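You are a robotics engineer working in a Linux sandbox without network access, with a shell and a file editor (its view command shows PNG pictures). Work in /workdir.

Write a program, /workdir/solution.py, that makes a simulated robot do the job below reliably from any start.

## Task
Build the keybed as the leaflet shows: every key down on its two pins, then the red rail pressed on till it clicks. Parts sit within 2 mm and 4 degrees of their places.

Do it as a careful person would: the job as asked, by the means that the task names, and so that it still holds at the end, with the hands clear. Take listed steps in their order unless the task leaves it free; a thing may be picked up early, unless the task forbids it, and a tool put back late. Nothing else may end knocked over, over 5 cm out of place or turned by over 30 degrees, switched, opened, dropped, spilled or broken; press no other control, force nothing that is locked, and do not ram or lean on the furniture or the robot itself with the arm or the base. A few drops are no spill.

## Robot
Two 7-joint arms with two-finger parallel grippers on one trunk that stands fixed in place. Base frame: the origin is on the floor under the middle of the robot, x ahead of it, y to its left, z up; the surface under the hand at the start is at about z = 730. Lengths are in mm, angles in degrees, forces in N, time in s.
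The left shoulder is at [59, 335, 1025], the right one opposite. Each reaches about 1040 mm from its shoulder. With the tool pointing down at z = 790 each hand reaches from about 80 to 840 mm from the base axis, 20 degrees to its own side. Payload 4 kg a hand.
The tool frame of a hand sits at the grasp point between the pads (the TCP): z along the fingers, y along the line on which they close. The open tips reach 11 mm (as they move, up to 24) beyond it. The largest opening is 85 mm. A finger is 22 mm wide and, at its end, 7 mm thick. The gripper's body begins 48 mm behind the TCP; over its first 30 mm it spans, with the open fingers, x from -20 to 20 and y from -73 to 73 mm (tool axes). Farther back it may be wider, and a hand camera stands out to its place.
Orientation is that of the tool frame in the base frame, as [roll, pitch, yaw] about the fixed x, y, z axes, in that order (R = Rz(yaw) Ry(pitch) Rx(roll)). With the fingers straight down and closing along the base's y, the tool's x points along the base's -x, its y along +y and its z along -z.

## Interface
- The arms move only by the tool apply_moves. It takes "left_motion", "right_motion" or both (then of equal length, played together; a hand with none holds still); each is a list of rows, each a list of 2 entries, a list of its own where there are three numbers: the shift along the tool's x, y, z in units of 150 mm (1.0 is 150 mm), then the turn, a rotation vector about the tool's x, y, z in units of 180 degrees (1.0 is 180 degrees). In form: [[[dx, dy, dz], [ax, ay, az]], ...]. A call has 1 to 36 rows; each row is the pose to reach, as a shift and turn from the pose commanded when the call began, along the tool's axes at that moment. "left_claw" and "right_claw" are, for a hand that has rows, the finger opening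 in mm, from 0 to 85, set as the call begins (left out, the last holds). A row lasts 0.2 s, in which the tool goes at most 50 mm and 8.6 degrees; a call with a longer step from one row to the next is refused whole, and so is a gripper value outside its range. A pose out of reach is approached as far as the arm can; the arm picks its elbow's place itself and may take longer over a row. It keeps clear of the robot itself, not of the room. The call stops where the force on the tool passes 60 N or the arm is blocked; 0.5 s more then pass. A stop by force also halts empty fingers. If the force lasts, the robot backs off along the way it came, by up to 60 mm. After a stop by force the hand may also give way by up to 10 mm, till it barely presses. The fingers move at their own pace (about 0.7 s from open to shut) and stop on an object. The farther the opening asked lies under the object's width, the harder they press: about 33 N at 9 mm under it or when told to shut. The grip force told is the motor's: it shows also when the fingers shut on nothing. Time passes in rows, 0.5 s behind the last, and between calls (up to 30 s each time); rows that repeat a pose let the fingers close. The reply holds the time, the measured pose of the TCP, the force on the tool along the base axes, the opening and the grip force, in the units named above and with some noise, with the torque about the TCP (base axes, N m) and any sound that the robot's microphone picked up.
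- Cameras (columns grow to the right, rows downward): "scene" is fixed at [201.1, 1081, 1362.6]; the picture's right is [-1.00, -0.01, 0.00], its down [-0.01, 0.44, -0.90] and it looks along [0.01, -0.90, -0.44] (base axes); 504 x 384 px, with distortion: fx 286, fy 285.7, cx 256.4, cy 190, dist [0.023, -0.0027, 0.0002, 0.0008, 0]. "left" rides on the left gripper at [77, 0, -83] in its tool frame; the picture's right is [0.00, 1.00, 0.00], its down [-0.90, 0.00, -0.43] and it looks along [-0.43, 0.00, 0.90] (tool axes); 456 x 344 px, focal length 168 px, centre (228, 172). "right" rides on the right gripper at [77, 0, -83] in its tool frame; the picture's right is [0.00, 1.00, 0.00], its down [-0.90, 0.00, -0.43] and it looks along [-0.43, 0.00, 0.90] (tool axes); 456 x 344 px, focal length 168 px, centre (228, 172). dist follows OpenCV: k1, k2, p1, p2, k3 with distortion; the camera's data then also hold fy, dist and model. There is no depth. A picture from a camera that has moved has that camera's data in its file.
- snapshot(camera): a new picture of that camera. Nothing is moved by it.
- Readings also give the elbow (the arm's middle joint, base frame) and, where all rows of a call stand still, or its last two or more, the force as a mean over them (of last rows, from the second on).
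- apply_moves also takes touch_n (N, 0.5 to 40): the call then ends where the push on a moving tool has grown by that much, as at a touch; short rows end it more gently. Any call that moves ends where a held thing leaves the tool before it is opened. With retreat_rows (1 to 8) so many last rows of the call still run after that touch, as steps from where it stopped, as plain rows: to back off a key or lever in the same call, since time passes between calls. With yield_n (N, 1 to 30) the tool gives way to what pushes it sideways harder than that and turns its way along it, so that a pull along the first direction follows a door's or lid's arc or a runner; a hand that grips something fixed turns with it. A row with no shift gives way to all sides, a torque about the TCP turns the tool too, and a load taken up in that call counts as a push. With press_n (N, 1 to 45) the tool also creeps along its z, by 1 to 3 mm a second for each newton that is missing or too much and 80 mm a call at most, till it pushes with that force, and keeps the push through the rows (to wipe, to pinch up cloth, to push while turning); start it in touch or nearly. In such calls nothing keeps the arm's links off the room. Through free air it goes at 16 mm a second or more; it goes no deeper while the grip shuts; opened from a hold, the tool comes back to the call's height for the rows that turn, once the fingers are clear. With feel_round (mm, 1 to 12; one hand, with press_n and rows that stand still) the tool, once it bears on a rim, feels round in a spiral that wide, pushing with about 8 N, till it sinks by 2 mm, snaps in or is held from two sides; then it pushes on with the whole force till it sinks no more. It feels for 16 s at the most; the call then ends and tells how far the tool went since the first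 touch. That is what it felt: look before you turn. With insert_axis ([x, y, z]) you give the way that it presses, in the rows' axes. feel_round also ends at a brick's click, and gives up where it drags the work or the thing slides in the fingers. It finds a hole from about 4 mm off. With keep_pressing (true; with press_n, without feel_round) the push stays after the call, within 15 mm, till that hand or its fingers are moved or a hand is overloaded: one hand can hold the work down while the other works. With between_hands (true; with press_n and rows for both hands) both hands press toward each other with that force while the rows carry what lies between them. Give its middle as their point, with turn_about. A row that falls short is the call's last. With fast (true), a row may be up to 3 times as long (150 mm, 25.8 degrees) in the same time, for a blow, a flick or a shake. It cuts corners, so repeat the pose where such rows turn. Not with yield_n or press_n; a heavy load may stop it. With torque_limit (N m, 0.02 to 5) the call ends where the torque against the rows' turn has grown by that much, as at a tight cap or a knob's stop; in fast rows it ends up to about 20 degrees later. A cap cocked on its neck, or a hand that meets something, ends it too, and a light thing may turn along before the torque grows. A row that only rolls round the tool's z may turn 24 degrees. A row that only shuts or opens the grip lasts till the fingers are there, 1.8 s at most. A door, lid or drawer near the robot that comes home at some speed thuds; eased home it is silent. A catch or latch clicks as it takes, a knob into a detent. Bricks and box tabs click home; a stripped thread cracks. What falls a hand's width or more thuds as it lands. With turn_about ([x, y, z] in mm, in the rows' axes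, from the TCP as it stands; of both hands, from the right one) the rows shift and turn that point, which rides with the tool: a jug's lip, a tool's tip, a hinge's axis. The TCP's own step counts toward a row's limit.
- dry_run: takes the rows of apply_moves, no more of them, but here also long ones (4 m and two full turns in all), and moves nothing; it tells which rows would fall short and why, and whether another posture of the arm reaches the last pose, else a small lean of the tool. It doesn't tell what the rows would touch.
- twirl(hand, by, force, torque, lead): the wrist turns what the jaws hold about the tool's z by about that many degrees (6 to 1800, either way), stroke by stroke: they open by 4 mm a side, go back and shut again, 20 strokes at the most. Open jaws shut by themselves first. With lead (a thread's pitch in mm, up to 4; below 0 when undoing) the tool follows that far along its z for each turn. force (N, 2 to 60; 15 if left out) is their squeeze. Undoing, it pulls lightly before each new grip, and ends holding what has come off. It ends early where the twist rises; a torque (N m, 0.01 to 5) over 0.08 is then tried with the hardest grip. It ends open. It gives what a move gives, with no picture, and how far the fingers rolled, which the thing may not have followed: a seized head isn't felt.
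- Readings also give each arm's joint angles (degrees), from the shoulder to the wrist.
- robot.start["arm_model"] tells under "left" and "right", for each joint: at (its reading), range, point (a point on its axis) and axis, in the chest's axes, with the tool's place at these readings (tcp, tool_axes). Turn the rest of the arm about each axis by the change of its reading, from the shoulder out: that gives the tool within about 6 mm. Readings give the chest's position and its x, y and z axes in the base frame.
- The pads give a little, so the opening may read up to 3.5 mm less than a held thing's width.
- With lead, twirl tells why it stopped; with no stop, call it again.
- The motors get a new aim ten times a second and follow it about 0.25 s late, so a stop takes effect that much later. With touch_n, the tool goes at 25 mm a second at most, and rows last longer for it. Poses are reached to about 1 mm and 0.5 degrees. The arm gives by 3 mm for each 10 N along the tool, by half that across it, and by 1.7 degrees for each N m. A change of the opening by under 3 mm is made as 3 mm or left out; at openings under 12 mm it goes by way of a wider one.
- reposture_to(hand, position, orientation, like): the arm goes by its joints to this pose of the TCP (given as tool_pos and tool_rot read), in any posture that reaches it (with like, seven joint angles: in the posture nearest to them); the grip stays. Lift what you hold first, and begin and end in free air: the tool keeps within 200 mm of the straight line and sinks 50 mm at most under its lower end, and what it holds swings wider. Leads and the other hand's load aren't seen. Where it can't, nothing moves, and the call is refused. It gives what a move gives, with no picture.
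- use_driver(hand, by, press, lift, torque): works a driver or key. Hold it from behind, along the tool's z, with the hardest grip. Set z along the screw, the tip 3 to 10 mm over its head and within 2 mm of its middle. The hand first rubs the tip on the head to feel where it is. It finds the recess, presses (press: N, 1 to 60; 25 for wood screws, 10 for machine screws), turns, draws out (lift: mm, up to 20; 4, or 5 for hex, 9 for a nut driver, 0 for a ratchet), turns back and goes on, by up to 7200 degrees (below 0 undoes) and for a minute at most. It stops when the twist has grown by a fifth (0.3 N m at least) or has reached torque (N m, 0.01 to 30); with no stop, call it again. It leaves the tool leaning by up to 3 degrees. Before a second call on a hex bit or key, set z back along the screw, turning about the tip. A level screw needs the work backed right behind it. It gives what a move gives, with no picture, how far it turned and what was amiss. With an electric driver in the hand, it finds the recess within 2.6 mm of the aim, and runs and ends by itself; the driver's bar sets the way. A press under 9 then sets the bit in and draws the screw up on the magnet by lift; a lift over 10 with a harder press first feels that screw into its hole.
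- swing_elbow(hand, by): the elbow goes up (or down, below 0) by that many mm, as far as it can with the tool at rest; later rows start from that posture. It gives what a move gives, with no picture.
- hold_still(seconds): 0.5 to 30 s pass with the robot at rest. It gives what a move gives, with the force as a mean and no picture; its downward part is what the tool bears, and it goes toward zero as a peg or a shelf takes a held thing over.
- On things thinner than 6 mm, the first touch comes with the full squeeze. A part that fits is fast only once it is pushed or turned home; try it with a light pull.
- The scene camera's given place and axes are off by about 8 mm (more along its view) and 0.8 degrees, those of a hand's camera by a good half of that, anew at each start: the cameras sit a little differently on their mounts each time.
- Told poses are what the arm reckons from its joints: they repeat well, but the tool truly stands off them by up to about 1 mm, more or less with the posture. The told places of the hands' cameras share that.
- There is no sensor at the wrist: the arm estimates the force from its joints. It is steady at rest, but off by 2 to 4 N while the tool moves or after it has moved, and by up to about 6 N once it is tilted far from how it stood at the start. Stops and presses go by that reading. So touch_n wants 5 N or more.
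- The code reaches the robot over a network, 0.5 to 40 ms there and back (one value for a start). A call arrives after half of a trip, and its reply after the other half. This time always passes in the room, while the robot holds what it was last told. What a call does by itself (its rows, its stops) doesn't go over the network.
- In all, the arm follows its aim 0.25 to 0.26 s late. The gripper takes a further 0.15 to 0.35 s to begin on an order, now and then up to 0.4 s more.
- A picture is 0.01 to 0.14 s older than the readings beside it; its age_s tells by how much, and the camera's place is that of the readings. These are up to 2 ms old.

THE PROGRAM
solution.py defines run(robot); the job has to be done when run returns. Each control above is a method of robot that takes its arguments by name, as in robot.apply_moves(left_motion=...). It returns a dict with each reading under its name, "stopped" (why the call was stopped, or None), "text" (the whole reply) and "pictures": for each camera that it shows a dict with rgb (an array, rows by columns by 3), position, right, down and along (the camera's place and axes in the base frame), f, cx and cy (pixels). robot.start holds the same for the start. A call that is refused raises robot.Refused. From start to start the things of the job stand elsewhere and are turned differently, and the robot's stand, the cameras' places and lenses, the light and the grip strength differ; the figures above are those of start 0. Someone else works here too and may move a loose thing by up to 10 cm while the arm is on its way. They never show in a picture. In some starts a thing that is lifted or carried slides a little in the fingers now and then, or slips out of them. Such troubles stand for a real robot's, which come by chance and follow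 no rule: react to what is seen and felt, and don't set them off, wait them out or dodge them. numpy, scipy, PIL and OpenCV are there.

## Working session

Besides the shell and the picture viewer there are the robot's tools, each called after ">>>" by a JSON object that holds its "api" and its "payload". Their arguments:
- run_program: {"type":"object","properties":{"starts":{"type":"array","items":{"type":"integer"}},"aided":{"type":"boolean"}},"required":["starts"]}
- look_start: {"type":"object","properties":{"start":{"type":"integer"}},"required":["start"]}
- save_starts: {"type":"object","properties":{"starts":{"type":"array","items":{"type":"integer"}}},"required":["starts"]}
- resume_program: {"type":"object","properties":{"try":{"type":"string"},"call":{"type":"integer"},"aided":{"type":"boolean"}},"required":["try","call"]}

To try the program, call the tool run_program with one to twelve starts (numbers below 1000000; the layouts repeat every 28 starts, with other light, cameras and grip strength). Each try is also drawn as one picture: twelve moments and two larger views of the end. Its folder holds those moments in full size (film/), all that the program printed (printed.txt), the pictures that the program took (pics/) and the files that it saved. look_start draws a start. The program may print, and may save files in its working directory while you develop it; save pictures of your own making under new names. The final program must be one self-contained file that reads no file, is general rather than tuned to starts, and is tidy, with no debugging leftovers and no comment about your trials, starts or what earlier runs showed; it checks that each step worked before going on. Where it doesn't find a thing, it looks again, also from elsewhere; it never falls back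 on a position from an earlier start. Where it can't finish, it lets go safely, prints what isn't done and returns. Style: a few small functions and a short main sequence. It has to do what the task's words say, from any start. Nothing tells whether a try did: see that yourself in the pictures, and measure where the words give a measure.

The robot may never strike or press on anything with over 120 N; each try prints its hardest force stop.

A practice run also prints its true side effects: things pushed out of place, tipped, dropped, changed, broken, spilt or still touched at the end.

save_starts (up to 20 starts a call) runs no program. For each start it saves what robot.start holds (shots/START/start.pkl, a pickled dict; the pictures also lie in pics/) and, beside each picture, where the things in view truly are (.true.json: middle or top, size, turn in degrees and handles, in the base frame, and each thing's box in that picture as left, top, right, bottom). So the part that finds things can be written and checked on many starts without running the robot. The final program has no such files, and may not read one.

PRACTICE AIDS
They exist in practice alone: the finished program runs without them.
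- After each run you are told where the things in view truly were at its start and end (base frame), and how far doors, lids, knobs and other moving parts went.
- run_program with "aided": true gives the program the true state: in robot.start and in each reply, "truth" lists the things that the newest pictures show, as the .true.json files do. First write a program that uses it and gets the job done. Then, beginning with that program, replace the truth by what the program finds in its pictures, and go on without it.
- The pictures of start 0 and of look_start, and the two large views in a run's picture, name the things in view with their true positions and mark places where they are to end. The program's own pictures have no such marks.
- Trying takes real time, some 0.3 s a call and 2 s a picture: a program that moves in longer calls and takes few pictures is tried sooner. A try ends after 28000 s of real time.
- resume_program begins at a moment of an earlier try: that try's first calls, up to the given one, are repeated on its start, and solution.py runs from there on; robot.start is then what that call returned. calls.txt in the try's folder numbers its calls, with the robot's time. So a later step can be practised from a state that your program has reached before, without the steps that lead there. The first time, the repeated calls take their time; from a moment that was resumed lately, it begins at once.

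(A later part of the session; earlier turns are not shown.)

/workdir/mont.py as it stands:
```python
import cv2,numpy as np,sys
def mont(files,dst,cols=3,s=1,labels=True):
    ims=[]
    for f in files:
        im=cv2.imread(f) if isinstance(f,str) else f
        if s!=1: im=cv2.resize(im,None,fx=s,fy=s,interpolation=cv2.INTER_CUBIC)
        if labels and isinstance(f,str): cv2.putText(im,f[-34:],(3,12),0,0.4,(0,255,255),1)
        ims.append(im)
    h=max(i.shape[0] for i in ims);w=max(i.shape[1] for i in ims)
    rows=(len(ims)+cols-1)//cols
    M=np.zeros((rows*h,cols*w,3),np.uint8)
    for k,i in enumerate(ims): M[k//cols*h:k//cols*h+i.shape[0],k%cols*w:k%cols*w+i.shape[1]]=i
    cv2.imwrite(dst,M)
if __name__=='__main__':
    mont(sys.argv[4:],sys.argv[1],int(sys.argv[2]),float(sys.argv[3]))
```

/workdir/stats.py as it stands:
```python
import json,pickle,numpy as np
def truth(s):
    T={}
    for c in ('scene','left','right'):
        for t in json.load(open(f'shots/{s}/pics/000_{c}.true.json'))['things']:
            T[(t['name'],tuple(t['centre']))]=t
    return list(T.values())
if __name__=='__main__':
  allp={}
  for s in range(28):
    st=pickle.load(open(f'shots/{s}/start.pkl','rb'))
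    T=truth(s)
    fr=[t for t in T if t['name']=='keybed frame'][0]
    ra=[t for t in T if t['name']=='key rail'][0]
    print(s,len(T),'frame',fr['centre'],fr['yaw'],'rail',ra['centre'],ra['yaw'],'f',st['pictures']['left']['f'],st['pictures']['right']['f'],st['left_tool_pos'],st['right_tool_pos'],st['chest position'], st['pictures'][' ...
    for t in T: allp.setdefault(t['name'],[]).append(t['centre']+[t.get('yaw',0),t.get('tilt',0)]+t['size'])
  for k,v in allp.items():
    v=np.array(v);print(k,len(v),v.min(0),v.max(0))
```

View /workdir/v/a.png

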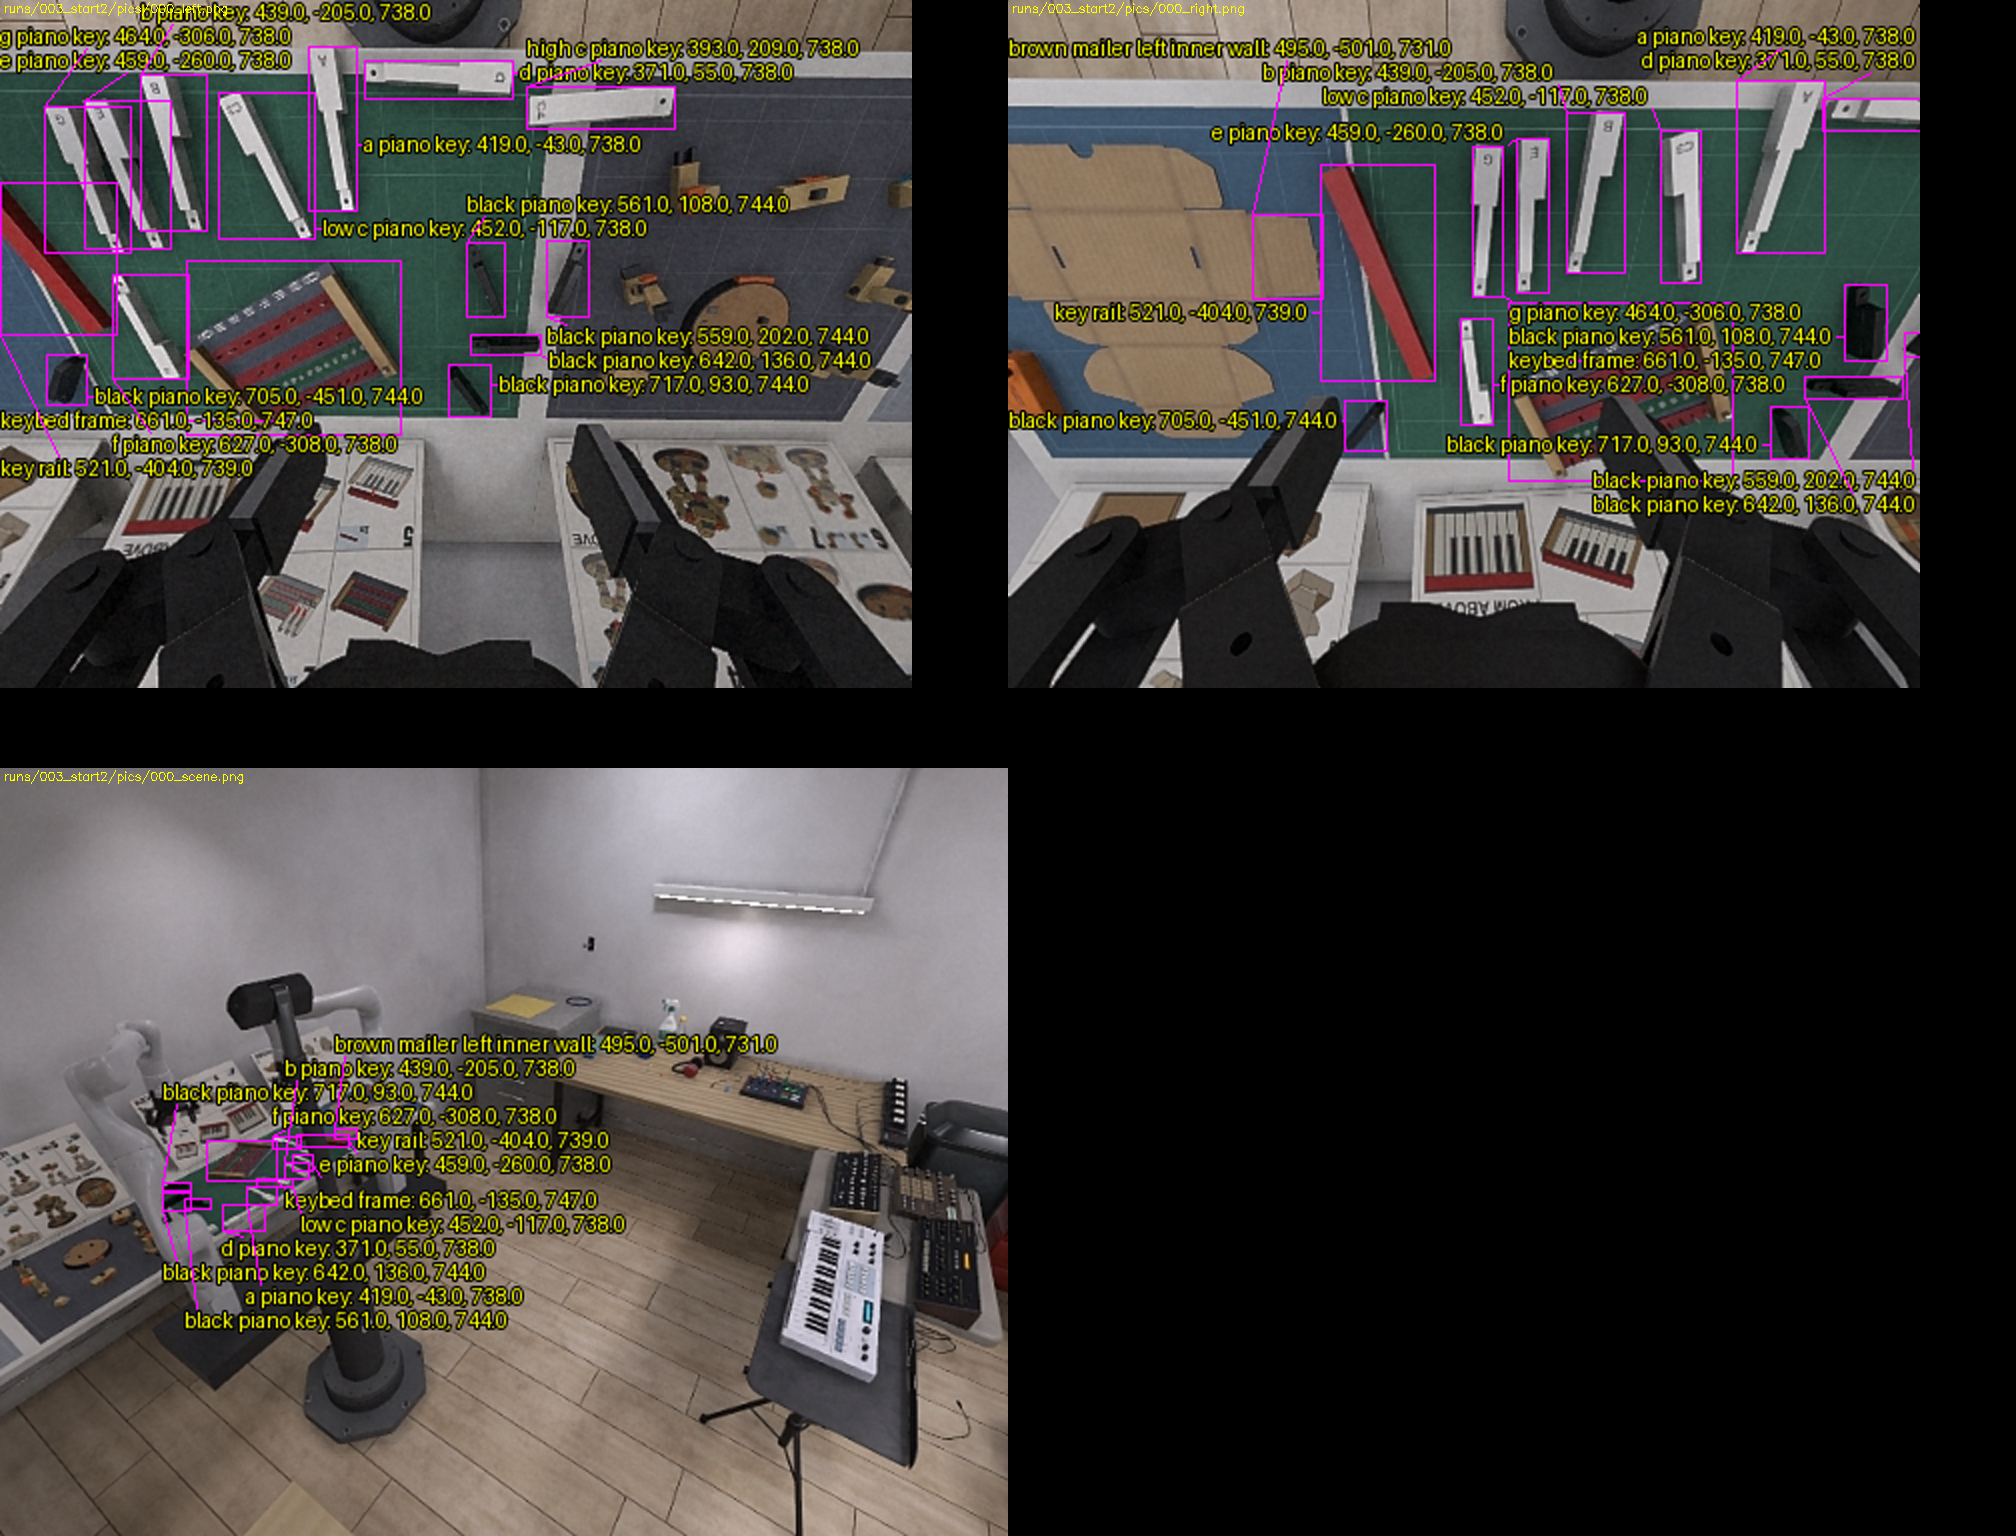

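```bash
cd /workdir && sed -i "s/+t\['size'\]/+t.get('size',[0,0,0])/" stats.py && python3 stats.py
```

```text
0 16 frame [656.0, 8.0, 747.0] -86.0 rail [631.0, -215.0, 739.0] -1.0 f 168.4 168.4 [489.0, 237.0, 1044.4] [445.5, -113.7, 1065.9] [-0.0, -0.2, 1025.0] (344, 456, 3)
1 16 frame [639.0, -180.0, 747.0] -90.0 rail [643.0, -445.0, 739.0] -84.0 f 168.4 168.4 [456.7, 53.8, 1018.7] [533.1, -477.7, 979.9] [-0.0, -0.0, 1024.7] (344, 456, 3)
2 16 frame [661.0, -135.0, 747.0] -63.0 rail [521.0, -404.0, 739.0] 18.0 f 168.4 168.4 [538.7, 73.3, 1046.9] [496.9, -321.2, 1000.3] [0.1, 0.1, 1024.8] (344, 456, 3)
3 16 frame [691.0, -23.0, 747.0] -90.0 rail [700.0, -336.0, 739.0] 126.0 f 168.4 168.4 [481.9, 251.2, 1026.3] [446.5, -108.1, 1059.0] [0.0, -0.2, 1024.9] (344, 456, 3)
4 16 frame [649.0, 10.0, 747.0] -90.0 rail [735.0, -297.0, 739.0] -82.0 f 168.4 168.4 [494.9, 224.3, 1063.4] [527.7, -125.2, 1028.9] [0.1, -0.1, 1024.9] (344, 456, 3)
5 16 frame [729.0, -181.0, 747.0] -89.0 rail [744.0, -482.0, 739.0] -40.0 f 168.4 168.4 [448.1, 103.2, 1046.0] [577.2, -413.2, 981.2] [0.1, 0.2, 1024.9] (344, 456, 3)
6 16 frame [663.0, -162.0, 747.0] -85.0 rail [699.0, -336.0, 739.0] -4.0 f 168.4 168.4 [519.9, 160.2, 997.5] [491.9, -231.2, 984.7] [-0.0, 0.0, 1024.8] (344, 456, 3)
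7 16 frame [687.0, -48.0, 747.0] -83.0 rail [762.0, -349.0, 739.0] 104.0 f 168.4 168.4 [491.7, 230.6, 986.2] [492.7, -230.1, 1022.2] [0.2, -0.0, 1024.9] (344, 456, 3)
8 16 frame [680.0, -84.0, 747.0] -90.0 rail [727.0, -384.0, 739.0] -164.0 f 168.4 168.4 [505.5, 198.7, 1040.1] [493.1, -228.7, 999.9] [0.1, -0.1, 1024.7] (344, 456, 3)
9 16 frame [731.0, -160.0, 747.0] -89.0 rail [730.0, -414.0, 739.0] 103.0 f 168.4 168.4 [513.2, 179.3, 1042.6] [489.6, -236.4, 979.3] [-0.1, 0.0, 1024.8] (344, 456, 3)
10 16 frame [689.0, -105.0, 747.0] 90.0 rail [693.0, -277.0, 739.0] 180.0 f 168.4 168.4 [516.8, 167.2, 1008.9] [415.9, -196.3, 1076.1] [-0.1, -0.0, 1024.8] (344, 456, 3)
11 16 frame [711.0, -4.0, 747.0] -93.0 rail [677.0, -310.0, 739.0] 154.0 f 168.4 168.4 [514.9, 172.8, 1016.3] [502.6, -206.3, 1031.3] [-0.0, -0.0, 1024.8] (344, 456, 3)
12 16 frame [659.0, -163.0, 747.0] -98.0 rail [657.0, -428.0, 739.0] -149.0 f 168.4 168.4 [457.6, 43.9, 992.9] [534.4, -432.1, 970.5] [0.1, 0.2, 1024.8] (344, 456, 3)
13 16 frame [708.0, -88.0, 747.0] -94.0 rail [626.0, -351.0, 739.0] 168.0 f 168.4 168.4 [420.4, 187.2, 1073.6] [483.7, -247.0, 1073.0] [-0.2, -0.1, 1025.0] (344, 456, 3)
14 16 frame [663.0, -46.0, 747.0] 8.0 rail [629.0, -350.0, 739.0] 173.0 f 168.4 168.4 [423.1, 179.4, 1073.4] [493.7, -227.3, 999.0] [-0.1, -0.3, 1024.7] (344, 456, 3)
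15 16 frame [693.0, -117.0, 747.0] 90.0 rail [716.0, -350.0, 739.0] -52.0 f 168.4 168.4 [420.1, 187.9, 1074.6] [502.6, -207.6, 1005.5] [0.1, -0.1, 1024.8] (344, 456, 3)
16 16 frame [655.0, -35.0, 747.0] 3.0 rail [473.0, -344.0, 739.0] 0.0 f 168.4 168.4 [483.1, 248.5, 1077.7] [481.0, -253.8, 1015.3] [0.0, -0.1, 1024.7] (344, 456, 3)
17 16 frame [635.0, -211.0, 747.0] -95.0 rail [668.0, -453.0, 739.0] 127.0 f 168.4 168.4 [505.6, 200.8, 1044.7] [464.2, -282.7, 1068.8] [0.1, -0.1, 1024.9] (344, 456, 3)
18 16 frame [737.0, -13.0, 747.0] -80.0 rail [634.0, -304.0, 739.0] 75.0 f 168.4 168.4 [476.6, 261.0, 1078.0] [433.7, -151.9, 1076.9] [0.1, 0.1, 1024.8] (344, 456, 3)
19 16 frame [671.0, -102.0, 747.0] -76.0 rail [649.0, -379.0, 739.0] 55.0 f 168.4 168.4 [519.4, 160.4, 997.1] [481.8, -251.9, 1048.1] [-0.2, -0.0, 1024.7] (344, 456, 3)
20 16 frame [693.0, -35.0, 747.0] -88.0 rail [734.0, -304.0, 739.0] 86.0 f 168.4 168.4 [510.9, 185.2, 1017.1] [536.5, -258.2, 990.3] [0.1, 0.0, 1024.7] (344, 456, 3)
21 16 frame [718.0, -19.0, 747.0] -75.0 rail [742.0, -284.0, 739.0] -90.0 f 168.4 168.4 [476.6, 262.9, 1054.4] [445.9, -114.9, 1071.9] [-0.1, -0.0, 1024.9] (344, 456, 3)
22 16 frame [721.0, -158.0, 747.0] -80.0 rail [618.0, -426.0, 739.0] 5.0 f 168.4 168.4 [374.2, 32.2, 1020.5] [469.8, -414.7, 1063.3] [-0.0, 0.1, 1024.9] (344, 456, 3)
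23 16 frame [663.0, -81.0, 747.0] -85.0 rail [583.0, -392.0, 739.0] 177.0 f 168.4 168.4 [531.4, 113.7, 974.1] [475.2, -263.7, 1022.4] [-0.1, -0.1, 1024.6] (344, 456, 3)
24 16 frame [733.0, 36.0, 747.0] -97.0 rail [739.0, -203.0, 739.0] -5.0 f 168.4 168.4 [528.5, 337.3, 988.7] [437.1, -142.5, 1049.4] [0.3, 0.0, 1024.8] (344, 456, 3)
25 16 frame [623.0, -81.0, 747.0] -89.0 rail [688.0, -358.0, 739.0] 60.0 f 168.4 168.4 [514.9, 175.2, 1023.3] [509.3, -286.7, 1018.9] [0.0, 0.2, 1024.7] (344, 456, 3)
26 16 frame [680.0, -62.0, 747.0] -92.0 rail [589.0, -359.0, 739.0] -28.0 f 168.4 168.4 [519.1, 160.9, 991.2] [507.0, -196.4, 1018.5] [0.2, 0.0, 1025.0] (344, 456, 3)
27 16 frame [764.0, -244.0, 747.0] -174.0 rail [719.0, -385.0, 739.0] -2.0 f 168.4 168.4 [449.2, 96.5, 1038.3] [520.6, -384.9, 1034.9] [-0.1, 0.1, 1024.7] (344, 456, 3)
keybed frame 28 [ 623. -244.  747. -174.    0.  224.  158.   34.] [764.  36. 747.  90.   0. 224. 158.  34.]
low c piano key 28 [ 358. -281.  738. -111.    0.   22.  135.   17.] [809.  10. 738. 174.   0.  22. 135.  17.]
black piano key 140 [ 355. -503.  744. -178.    0.   12.   86.   28.] [861. 355. 744. 175.   0.  12.  86.  28.]
d piano key 28 [ 371. -234.  738. -101.    0.   22.  135.   17.] [675. 317. 738. 178.   0.  22. 135.  17.]
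e piano key 28 [ 418. -466.  738. -165.    0.   22.  135.   17.] [727. -78. 738. 107.   0.  22. 135.  17.]
f piano key 28 [ 439. -332.  738. -151.    0.   22.  135.   17.] [703. 146. 738.  97.   0.  22. 135.  17.]
g piano key 28 [ 407. -403.  738. -141.    0.   22.  135.   17.] [ 701. -135.  738.  177.    0.   22.  135.   17.]
a piano key 28 [ 375.  -43.  738. -178.    0.   22.  135.   17.] [763. 328. 738. 168.   0.  22. 135.  17.]
b piano key 28 [ 365. -509.  738. -103.    0.   22.  135.   17.] [775. -45. 738. 177.   0.  22. 135.  17.]
high c piano key 28 [ 393. -263.  738. -177.    0.   22.  135.   17.] [781. 292. 738. 138.   0.  22. 135.  17.]
key rail 28 [ 473. -482.  739. -164.    0.  224.   24.   18.] [ 762. -203.  739.  180.    0.  224.   24.   18.]
bent model leg 10 [566. 285. 769. -70.   0.  24.  44.  79.] [616. 435. 769. -70.   0.  24.  44.  79.]
brown mailer left inner wall 10 [ 495. -550.  731.    0.    0.    0.    0.    0.] [ 595. -400.  731.    0.    0.    0.    0.    0.]
claw arm 8 [505. 301. 759. -75.   0.  34.  55.  58.] [505. 451. 759. -75.   0.  34.  55.  58.]
```

```bash
cd /workdir && cat > lay.py <<'E'
from stats import truth
import numpy as np,cv2
from mont import mont
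ims=[]
for s in range(28):
    im=np.full((300,500,3),90,np.uint8)
    P=lambda p:(int((450-p[1])*0.48),int((930-p[0])*0.48))
    for t in truth(s):
        if 'size' not in t or 'yaw' not in t: continue
        a=np.radians(t['yaw']);u=np.array([np.cos(a),np.sin(a)]);v=np.array([-u[1],u[0]]);c=np.array(t['centre'][:2]);sx,sy=t['size'][0]/2,t['size'][1]/2
        n=t['name']
        col=(0,0,0) if 'black' in n else (255,255,255) if 'piano' in n else (0,0,255) if 'rail' in n else (0,150,200) if 'frame' in n else (255,100,0)
        cv2.fillPoly(im,[np.array([P(c+i*sx*u+j*sy*v) for i,j in((1,1),(1,-1),(-1,-1),(-1,1))])],col)
        cv2.circle(im,P(c+v*sy),3,(0,255,0),-1)
        if 'piano' in n and 'black' not in n: cv2.putText(im,n.replace(' piano key','').replace('low ','l').replace('high ','h'),P(c),0,0.5,(255,0,255),1)
    cv2.putText(im,str(s),(5,20),0,0.7,(0,255,255),2)
    cv2.rectangle(im,(0,0),(499,299),(0,0,0));cv2.line(im,P((930,0)),P((900,0)),(0,255,255))
    ims.append(im)
mont(ims,'v/a.png',4)
E
python3 lay.py
```

```text
(no output)
```

View /workdir/v/a.png

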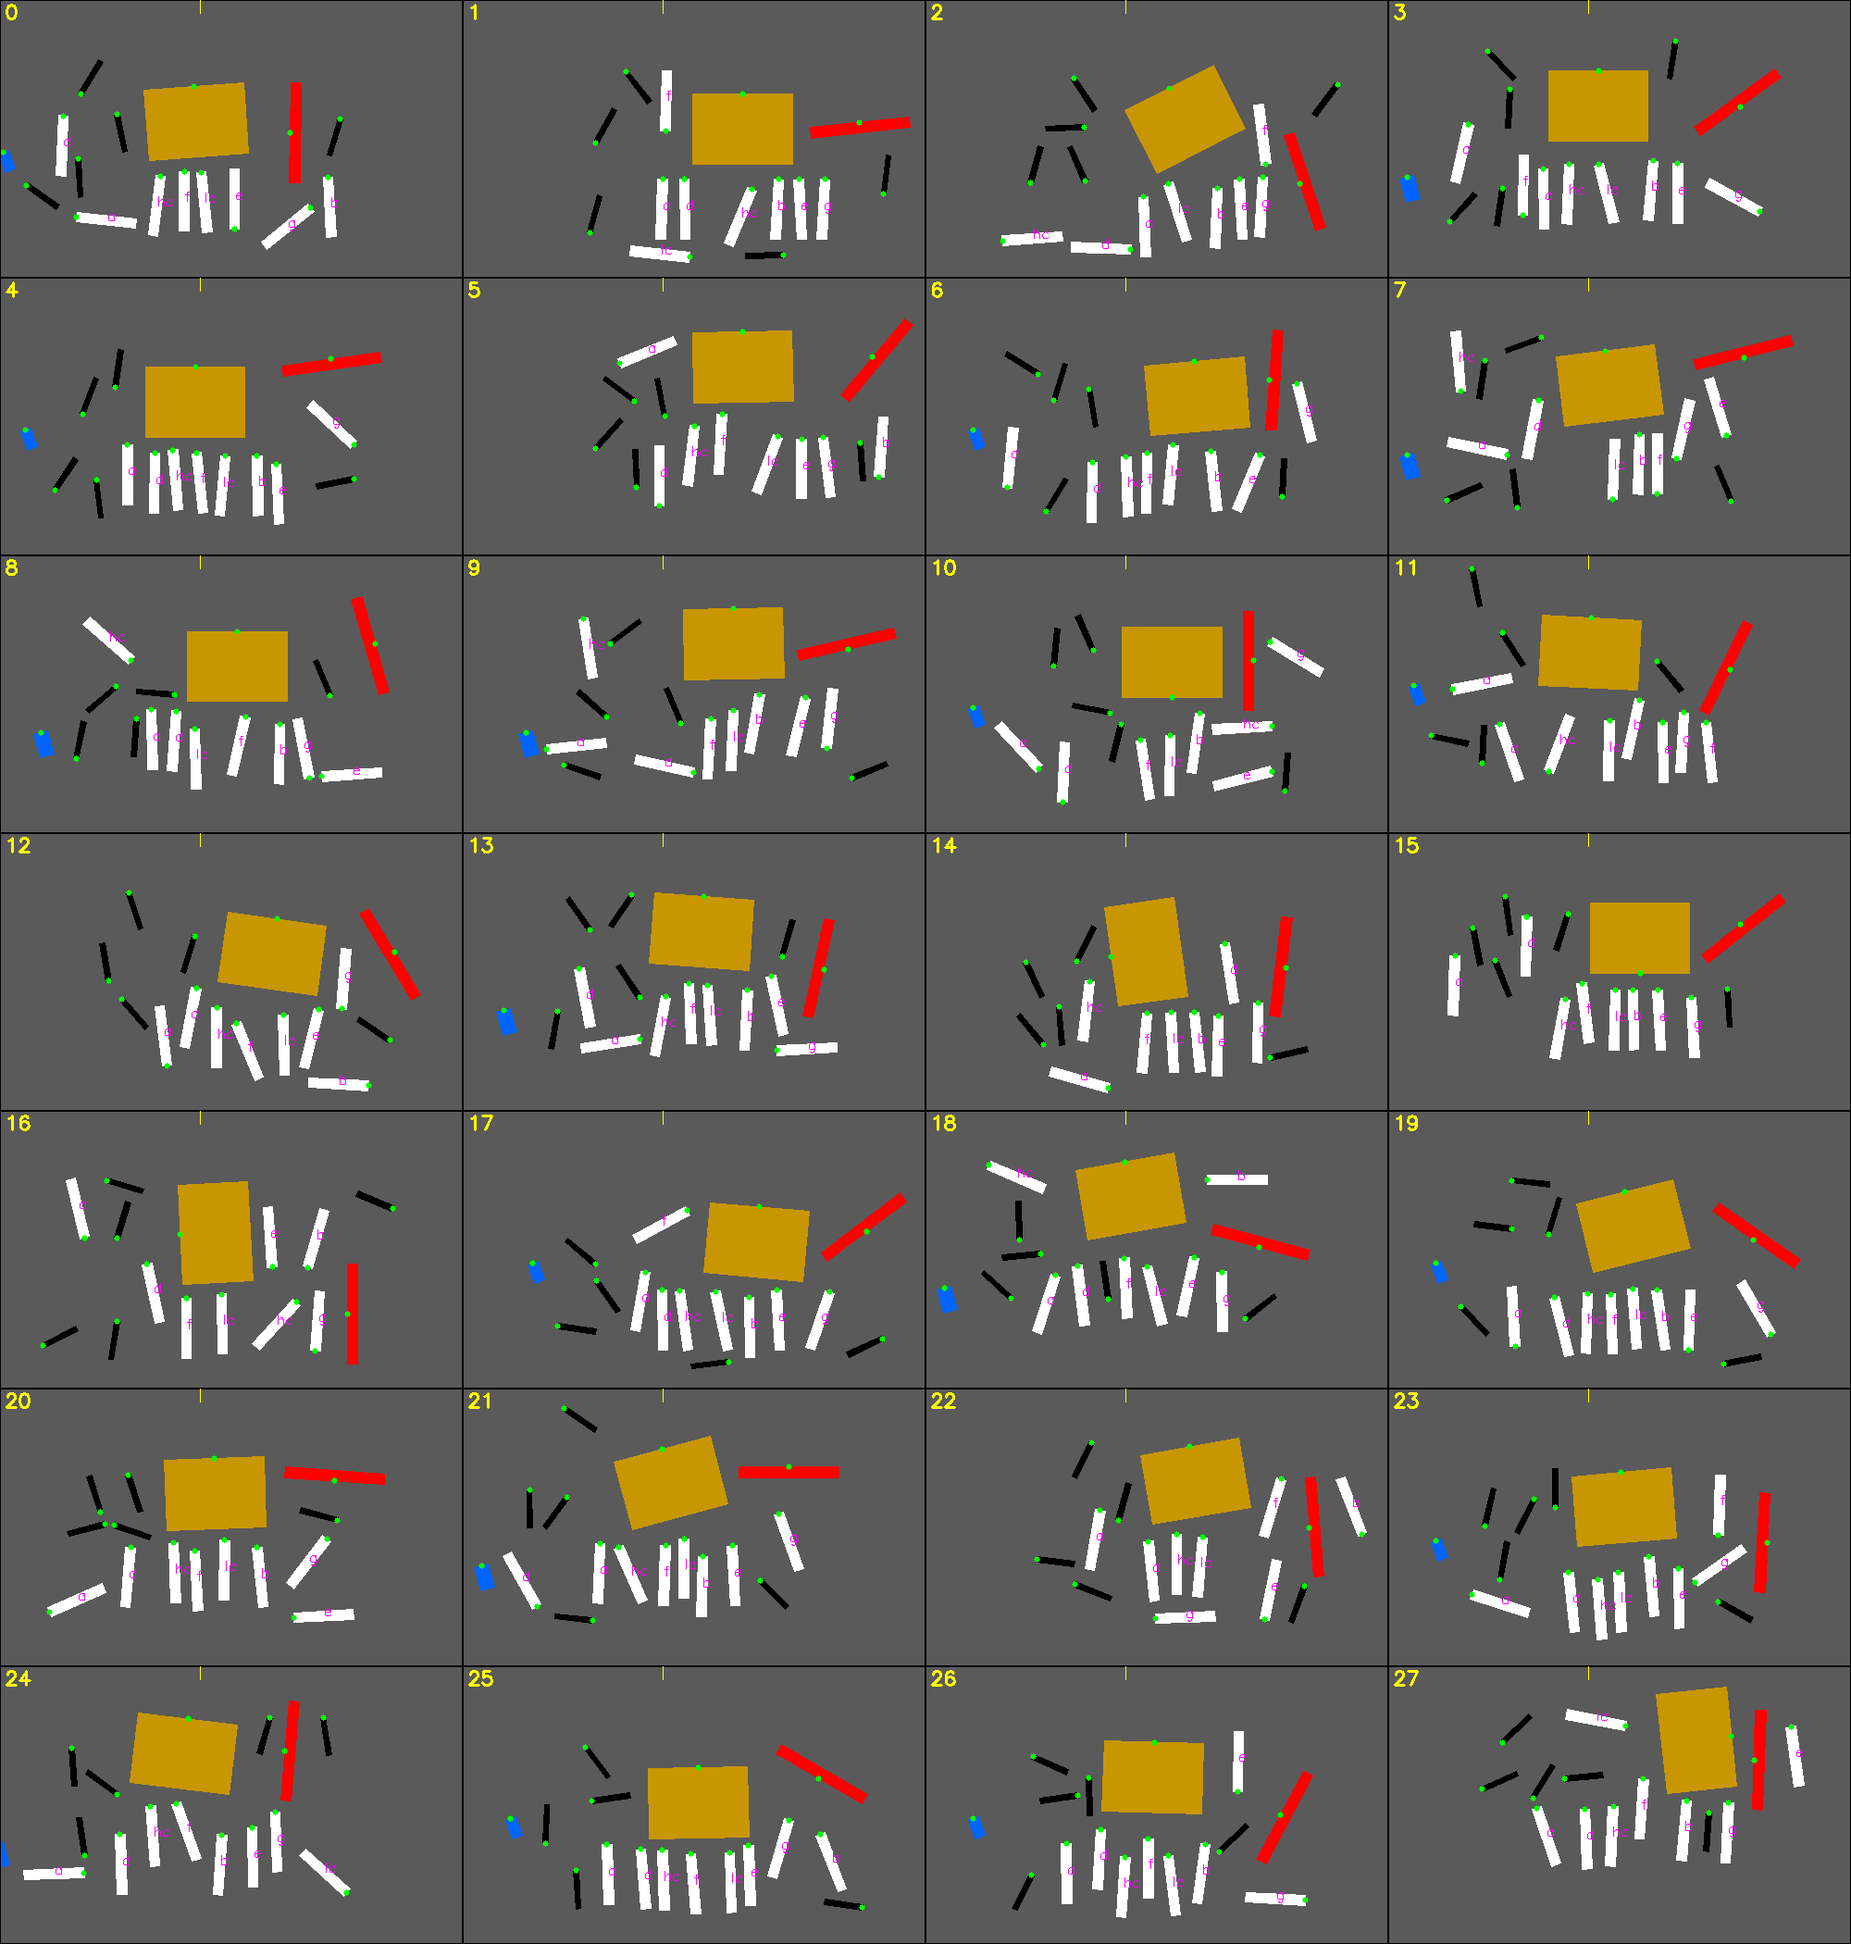

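```bash
cd /workdir && cat > lib0.py <<'E'
import numpy as np, cv2, pickle, time
from scipy.spatial.transform import Rotation as Rot
def down(yaw=0,pitch=0,roll=0):
    return (Rot.from_euler('z',yaw,degrees=True)*Rot.from_euler('y',-pitch,degrees=True)*Rot.from_euler('x',roll,degrees=True)).as_matrix()@np.diag([-1.,1,-1])
class Hand:
    def __init__(s,robot,side):
        s.robot,s.side=robot,side; s.take(robot.start)
    def take(s,r):
        s.r=r; s.p=np.array(r[s.side+'_tool_pos'],float); s.R=Rot.from_euler('xyz',r[s.side+'_tool_rot'],degrees=True).as_matrix()
        s.F=np.array(r[s.side+'_contact_force']); s.open=r[s.side+'_opening']; s.q=r[s.side+'_joint angles']
        return r
    def move(s,p=None,R=None,claw=None,step=40,hold=0,**kw):
        p=s.p if p is None else np.array(p,float); R=s.R if R is None else R
        while True:
            d=s.R.T@(p-s.p); w=Rot.from_matrix(s.R.T@R).as_rotvec(degrees=True)
            n=max(1,int(np.ceil(max(np.linalg.norm(d)/step,np.linalg.norm(w)/8))))
            rows=[[list(d*k/n/150),list(w*k/n/180)] for k in range(1,n+1)]
            rows+= [rows[-1]]*hold
            a={s.side+'_motion':rows[:36]}
            if claw is not None: a[s.side+'_claw']=claw
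            r=s.take(s.robot.apply_moves(**a,**kw))
            if n<=36 or r['stopped']: return r
    def snap(s):
        return s.robot.snapshot(camera=s.side)['pictures'][s.side]
    def cam_at(s,c,R,**kw):
        return s.move(np.array(c)-R@np.array([77,0,-83.]),R,**kw)
LOG=[]
def keep(name,h,pic=None):
    pic=pic or h.snap()
    LOG.append(dict(name=name,pic=pic,p=h.p.copy(),R=h.R.copy(),side=h.side,open=h.open))
    pickle.dump(LOG,open('log.pkl','wb'))
E
cat lib0.py > solution.py; cat >> solution.py <<'E'
def run(robot):
    L,R=Hand(robot,'left'),Hand(robot,'right')
    print(robot.start.get('truth'))
    t=time.time()
    r=L.move([400,400,1050]); print(r['text'],list(r['pictures']),time.time()-t)
    r=R.cam_at([650,0,1100],down(0,30)); print(r['text'],list(r['pictures']),time.time()-t)
    keep('leaf0',R)
    for y in (90,-10,-110):
      for x,z in ((800,1050),(730,950)):
        r=R.cam_at([x,y,z],down(0,30)); print(r['text'])
        keep('leaf',R)
    R.cam_at([600,0,1000],down(0,0))
    for c,yaw,pit in (([656,8,950],0,-25),([656,8,900],0,-25),([560,8,880],0,0),([610,8,860],0,0),([600,60,860],0,0),([600,-50,860],0,0)):
        r=R.cam_at(c,down(yaw,pit)); print(r['text'])
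        keep('frame',R)
E
```

```text
(no output)
```

```bash
cd /workdir && python3 -c "
import json,numpy as np
c=json.load(open('shots/0/pics/000_scene.json'))
def ray(u,v): return np.array(c['along'])+np.array(c['right'])*(u-c['cx'])/c['f']+np.array(c['down'])*(v-c['cy'])/c['f']
P=np.array(c['position'])
d=ray(101,232.6);b=P+d*(730-P[2])/d[2];print(b)
d=ray(43,169);print(P+d*(b[1]-P[1])/d[1])
d=ray(140,115.6);
for y in (-200,-250): print(P+d*(y-P[1])/d[1])
"
```

```text
[811.74731878 176.47447821 730.        ]
[949.5553112  176.47447821 992.1073375 ]
[ 738.47512363 -200.         1096.86338498]
[ 759.44995281 -250.         1086.49115176]
```

```bash
cd /workdir && cat lib0.py > solution.py; cat >> solution.py <<'E'
def run(robot):
    L,R=Hand(robot,'left'),Hand(robot,'right')
    t=time.time()
    r=L.move([400,400,1050]); print(r['text'],list(r['pictures']),time.time()-t)
    r=R.cam_at([600,0,1080],down(0,30)); print(r['text'],list(r['pictures']),time.time()-t)
    keep('leaf0',R)
    for y in (100,0,-100):
      for x,z in ((750,1060),(700,960)):
        r=R.cam_at([x,y,z],down(0,30)); print(R.p,r['stopped'])
        keep('leaf',R)
    R.cam_at([600,0,1000],down(0,0))
    for c,yaw,pit in (([656,8,950],0,-25),([656,8,915],0,-25),([560,8,900],0,0),([610,8,885],0,0),([600,60,885],0,0),([600,-50,885],0,0)):
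        r=R.cam_at(c,down(yaw,pit)); print(R.p,r['stopped'])
        keep('frame',R)
    print(r['text'])
    print(time.time()-t)
E
```

```text
(no output)
```

>>> {"api": "run_program", "payload": {"starts": [0], "aided": true}}

```text
start 0: the program ran to its end; ended at 23 s after 28 calls; force stops 0; side effects: none; picture: runs/004_start0/film.png
truly, at the start (base frame, mm): keybed frame middle [656.0, 8.0, 747.0], turned -86.0 degrees; low c piano key middle [475.0, -10.0, 738.0], turned -84.0 degrees; black piano key middle [529.0, 271.0, 744.0], turned -87.0 degrees; d piano key middle [602.0, 310.0, 738.0], turned -92.0 degrees; black piano key middle [621.0, -304.0, 744.0], turned -107.0 degrees; e piano key middle [482.0, -78.0, 738.0], turned 90.0 degrees; f piano key middle [477.0, 35.0, 738.0], turned -90.0 degrees; black piano key middle [630.0, 178.0, 744.0], turned -78.0 degrees; g piano key middle [419.0, -197.0, 738.0], turned -141.0 degrees; black piano key middle [755.0, 246.0, 744.0], turned 59.0 degrees; a piano key middle [434.0, 210.0, 738.0], turned -6.0 degrees; black piano key middle [488.0, 355.0, 744.0], turned -35.0 degrees; b piano key middle [464.0, -292.0, 738.0], turned -87.0 degrees; high c piano key middle [467.0, 97.0, 738.0], turned -97.0 degrees; key rail middle [631.0, -215.0, 739.0], turned -1.0 degrees; bent model leg middle [566.0, 435.0, 769.0], turned -70.0 degrees
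truly, at the end (base frame, mm): keybed frame middle [656.0, 8.0, 747.0], turned -86.0 degrees; low c piano key middle [475.0, -10.0, 738.0], turned -84.0 degrees; black piano key middle [529.0, 271.0, 744.0], turned -87.0 degrees; d piano key middle [602.0, 310.0, 738.0], turned -92.0 degrees; black piano key middle [621.0, -304.0, 744.0], turned -107.0 degrees; e piano key middle [482.0, -78.0, 738.0], turned 90.0 degrees; f piano key middle [477.0, 35.0, 738.0], turned -90.0 degrees; black piano key middle [630.0, 178.0, 744.0], turned -78.0 degrees; g piano key middle [419.0, -197.0, 738.0], turned -141.0 degrees; black piano key middle [755.0, 246.0, 744.0], turned 59.0 degrees; a piano key middle [434.0, 210.0, 738.0], turned -6.0 degrees; black piano key middle [488.0, 355.0, 744.0], turned -35.0 degrees; b piano key middle [464.0, -292.0, 738.0], turned -87.0 degrees; high c piano key middle [467.0, 97.0, 738.0], turned -97.0 degrees; key rail middle [631.0, -215.0, 739.0], turned -1.0 degrees; keybed leaflet middle [884.0, -36.0, 863.0], turned -98.0 degrees

left_finger_force: 0.1
left_joint angles: [-66.0, 15.6, -67.9, 98.1, 14.8, 76.3, 175.3]
left_elbow: [95.0, 432.1, 1431.9]
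right_tool_pos: [445.5, -113.9, 1065.9]
right_tool_rot: [180.0, 0.0, 180.0]
right_contact_force: [-0.8, 0.5, -0.1]
right_moment: [0.13, -0.12, 0.05]
right_opening: 85.1
right_finger_force: 0.0
right_joint angles: [10.4, 20.6, -27.5, 80.0, 9.4, 81.7, 142.2]
right_elbow: [204.0, -310.0, 1420.0]
left joints allow a turn about the tool's z of: [50.0, -360.0]
chest position: [-0.0, -0.2, 1025.0]
chest axes: [[1.0, 0.0, 0.0], [0.0, 1.0, 0.0], [0.0, 0.0, 1.0]] [] 0.7738654613494873
time_s: 4.0
left_tool_pos: [399.9, 400.1, 1049.9]
left_tool_rot: [179.9, 0.0, 180.0]
left_contact_force: [-0.9, -1.3, -0.3]
left_moment: [0.23, -0.17, 0.11]
left_opening: 85.1
left_finger_force: 0.0
left_joint angles: [-65.7, 15.5, -67.7, 98.0, 14.8, 76.4, 175.2]
left_elbow: [96.2, 431.1, 1432.0]
right_tool_pos: [707.9, -0.2, 1046.8]
right_tool_rot: [-179.8, 29.6, -179.8]
right_contact_force: [-0.6, 0.6, -0.1]
right_moment: [-0.22, -0.1, -0.02]
right_opening: 85.1
right_finger_force: 0.0
right_joint angles: [26.1, 43.4, -18.6, 51.4, 33.5, 65.0, 134.4]
right_elbow: [320.9, -208.8, 1332.0]
right joints allow a turn about the tool's z of: [340.0, -50.0]
chest position: [-0.1, -0.2, 1025.0]
chest axes: [[1.0, 0.0, 0.0001], [0.0, 1.0, 0.0], [-0.0001, 0.0, 1.0]] [] 1.5711729526519775
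[ 781.3   48.8 1037. ] None
[790.6  68.7 990.5] None
[797.1  59.7 993.8] None
[807.8   1.  927.1] None
[ 858.4 -101.5 1025.3] None
[808.2 -99.5 926.9] None
[6.773e+02 3.000e-01 9.105e+02] None
[ 6.764e+02 -4.000e-01  9.066e+02] None
[637.    7.8 817.9] None
[687.2   7.7 801.5] None
[676.4  60.2 802.6] None
[676.8 -49.3 802.4] None
time_s: 22.9
left_tool_pos: [399.9, 400.3, 1049.8]
left_tool_rot: [180.0, 0.0, 180.0]
left_contact_force: [0.6, -0.2, -1.4]
left_moment: [0.0, -0.02, 0.18]
left_opening: 85.1
left_finger_force: 0.0
left_joint angles: [-65.8, 15.6, -67.7, 98.0, 14.8, 76.4, 175.3]
left_elbow: [95.9, 432.0, 1432.1]
right_tool_pos: [676.8, -49.3, 802.4]
right_tool_rot: [179.8, 0.0, -179.7]
right_contact_force: [-1.1, -0.1, 0.1]
right_moment: [0.34, -0.08, -0.07]
right_opening: 85.1
right_finger_force: 0.1
right_joint angles: [20.9, 64.6, -10.7, 43.7, 9.9, 72.2, 151.8]
right_elbow: [417.0, -200.1, 1206.0]
right joints allow a turn about the tool's z of: [350.0, -30.0]
chest position: [-0.0, -0.1, 1025.0]
chest axes: [[1.0, 0.0, 0.0], [0.0, 1.0, 0.0], [0.0, 0.0, 1.0]]
15.293370962142944
```

```bash
cd /workdir && ls -R runs/004_start0 | head -80; cat runs/004_start0/calls.txt | cut -c1-200 | head; python3 mont.py v/a.png 3 1.3 runs/004_start0/pics/*_right.png
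```

```text
runs/004_start0:
calls.txt
film
film.png
log.pkl
pics
printed.txt
solution.py

runs/004_start0/film:
00_0s.png
01_0s.png
02_6s.png
03_6s.png
04_12s.png
05_12s.png
06_18s.png
07_18s.png
08_23s.png
09_23s.png
10_23s.png
11_23s.png

runs/004_start0/pics:
000_left.json
000_left.png
000_right.json
000_right.png
000_scene.json
000_scene.png
003_right.json
003_right.png
006_right.json
006_right.png
008_right.json
008_right.png
010_right.json
010_right.png
012_right.json
012_right.png
015_right.json
015_right.png
017_right.json
017_right.png
020_right.json
020_right.png
023_right.json
023_right.png
025_right.json
025_right.png
027_right.json
027_right.png
029_right.json
029_right.png
032_right.json
032_right.png
1 1.9 s apply_moves
2 4.0 s apply_moves
3 4.0 s snapshot
4 5.6 s apply_moves
5 5.6 s snapshot
6 7.8 s apply_moves
7 7.8 s snapshot
8 8.9 s apply_moves
9 8.9 s snapshot
10 10.5 s apply_moves
```

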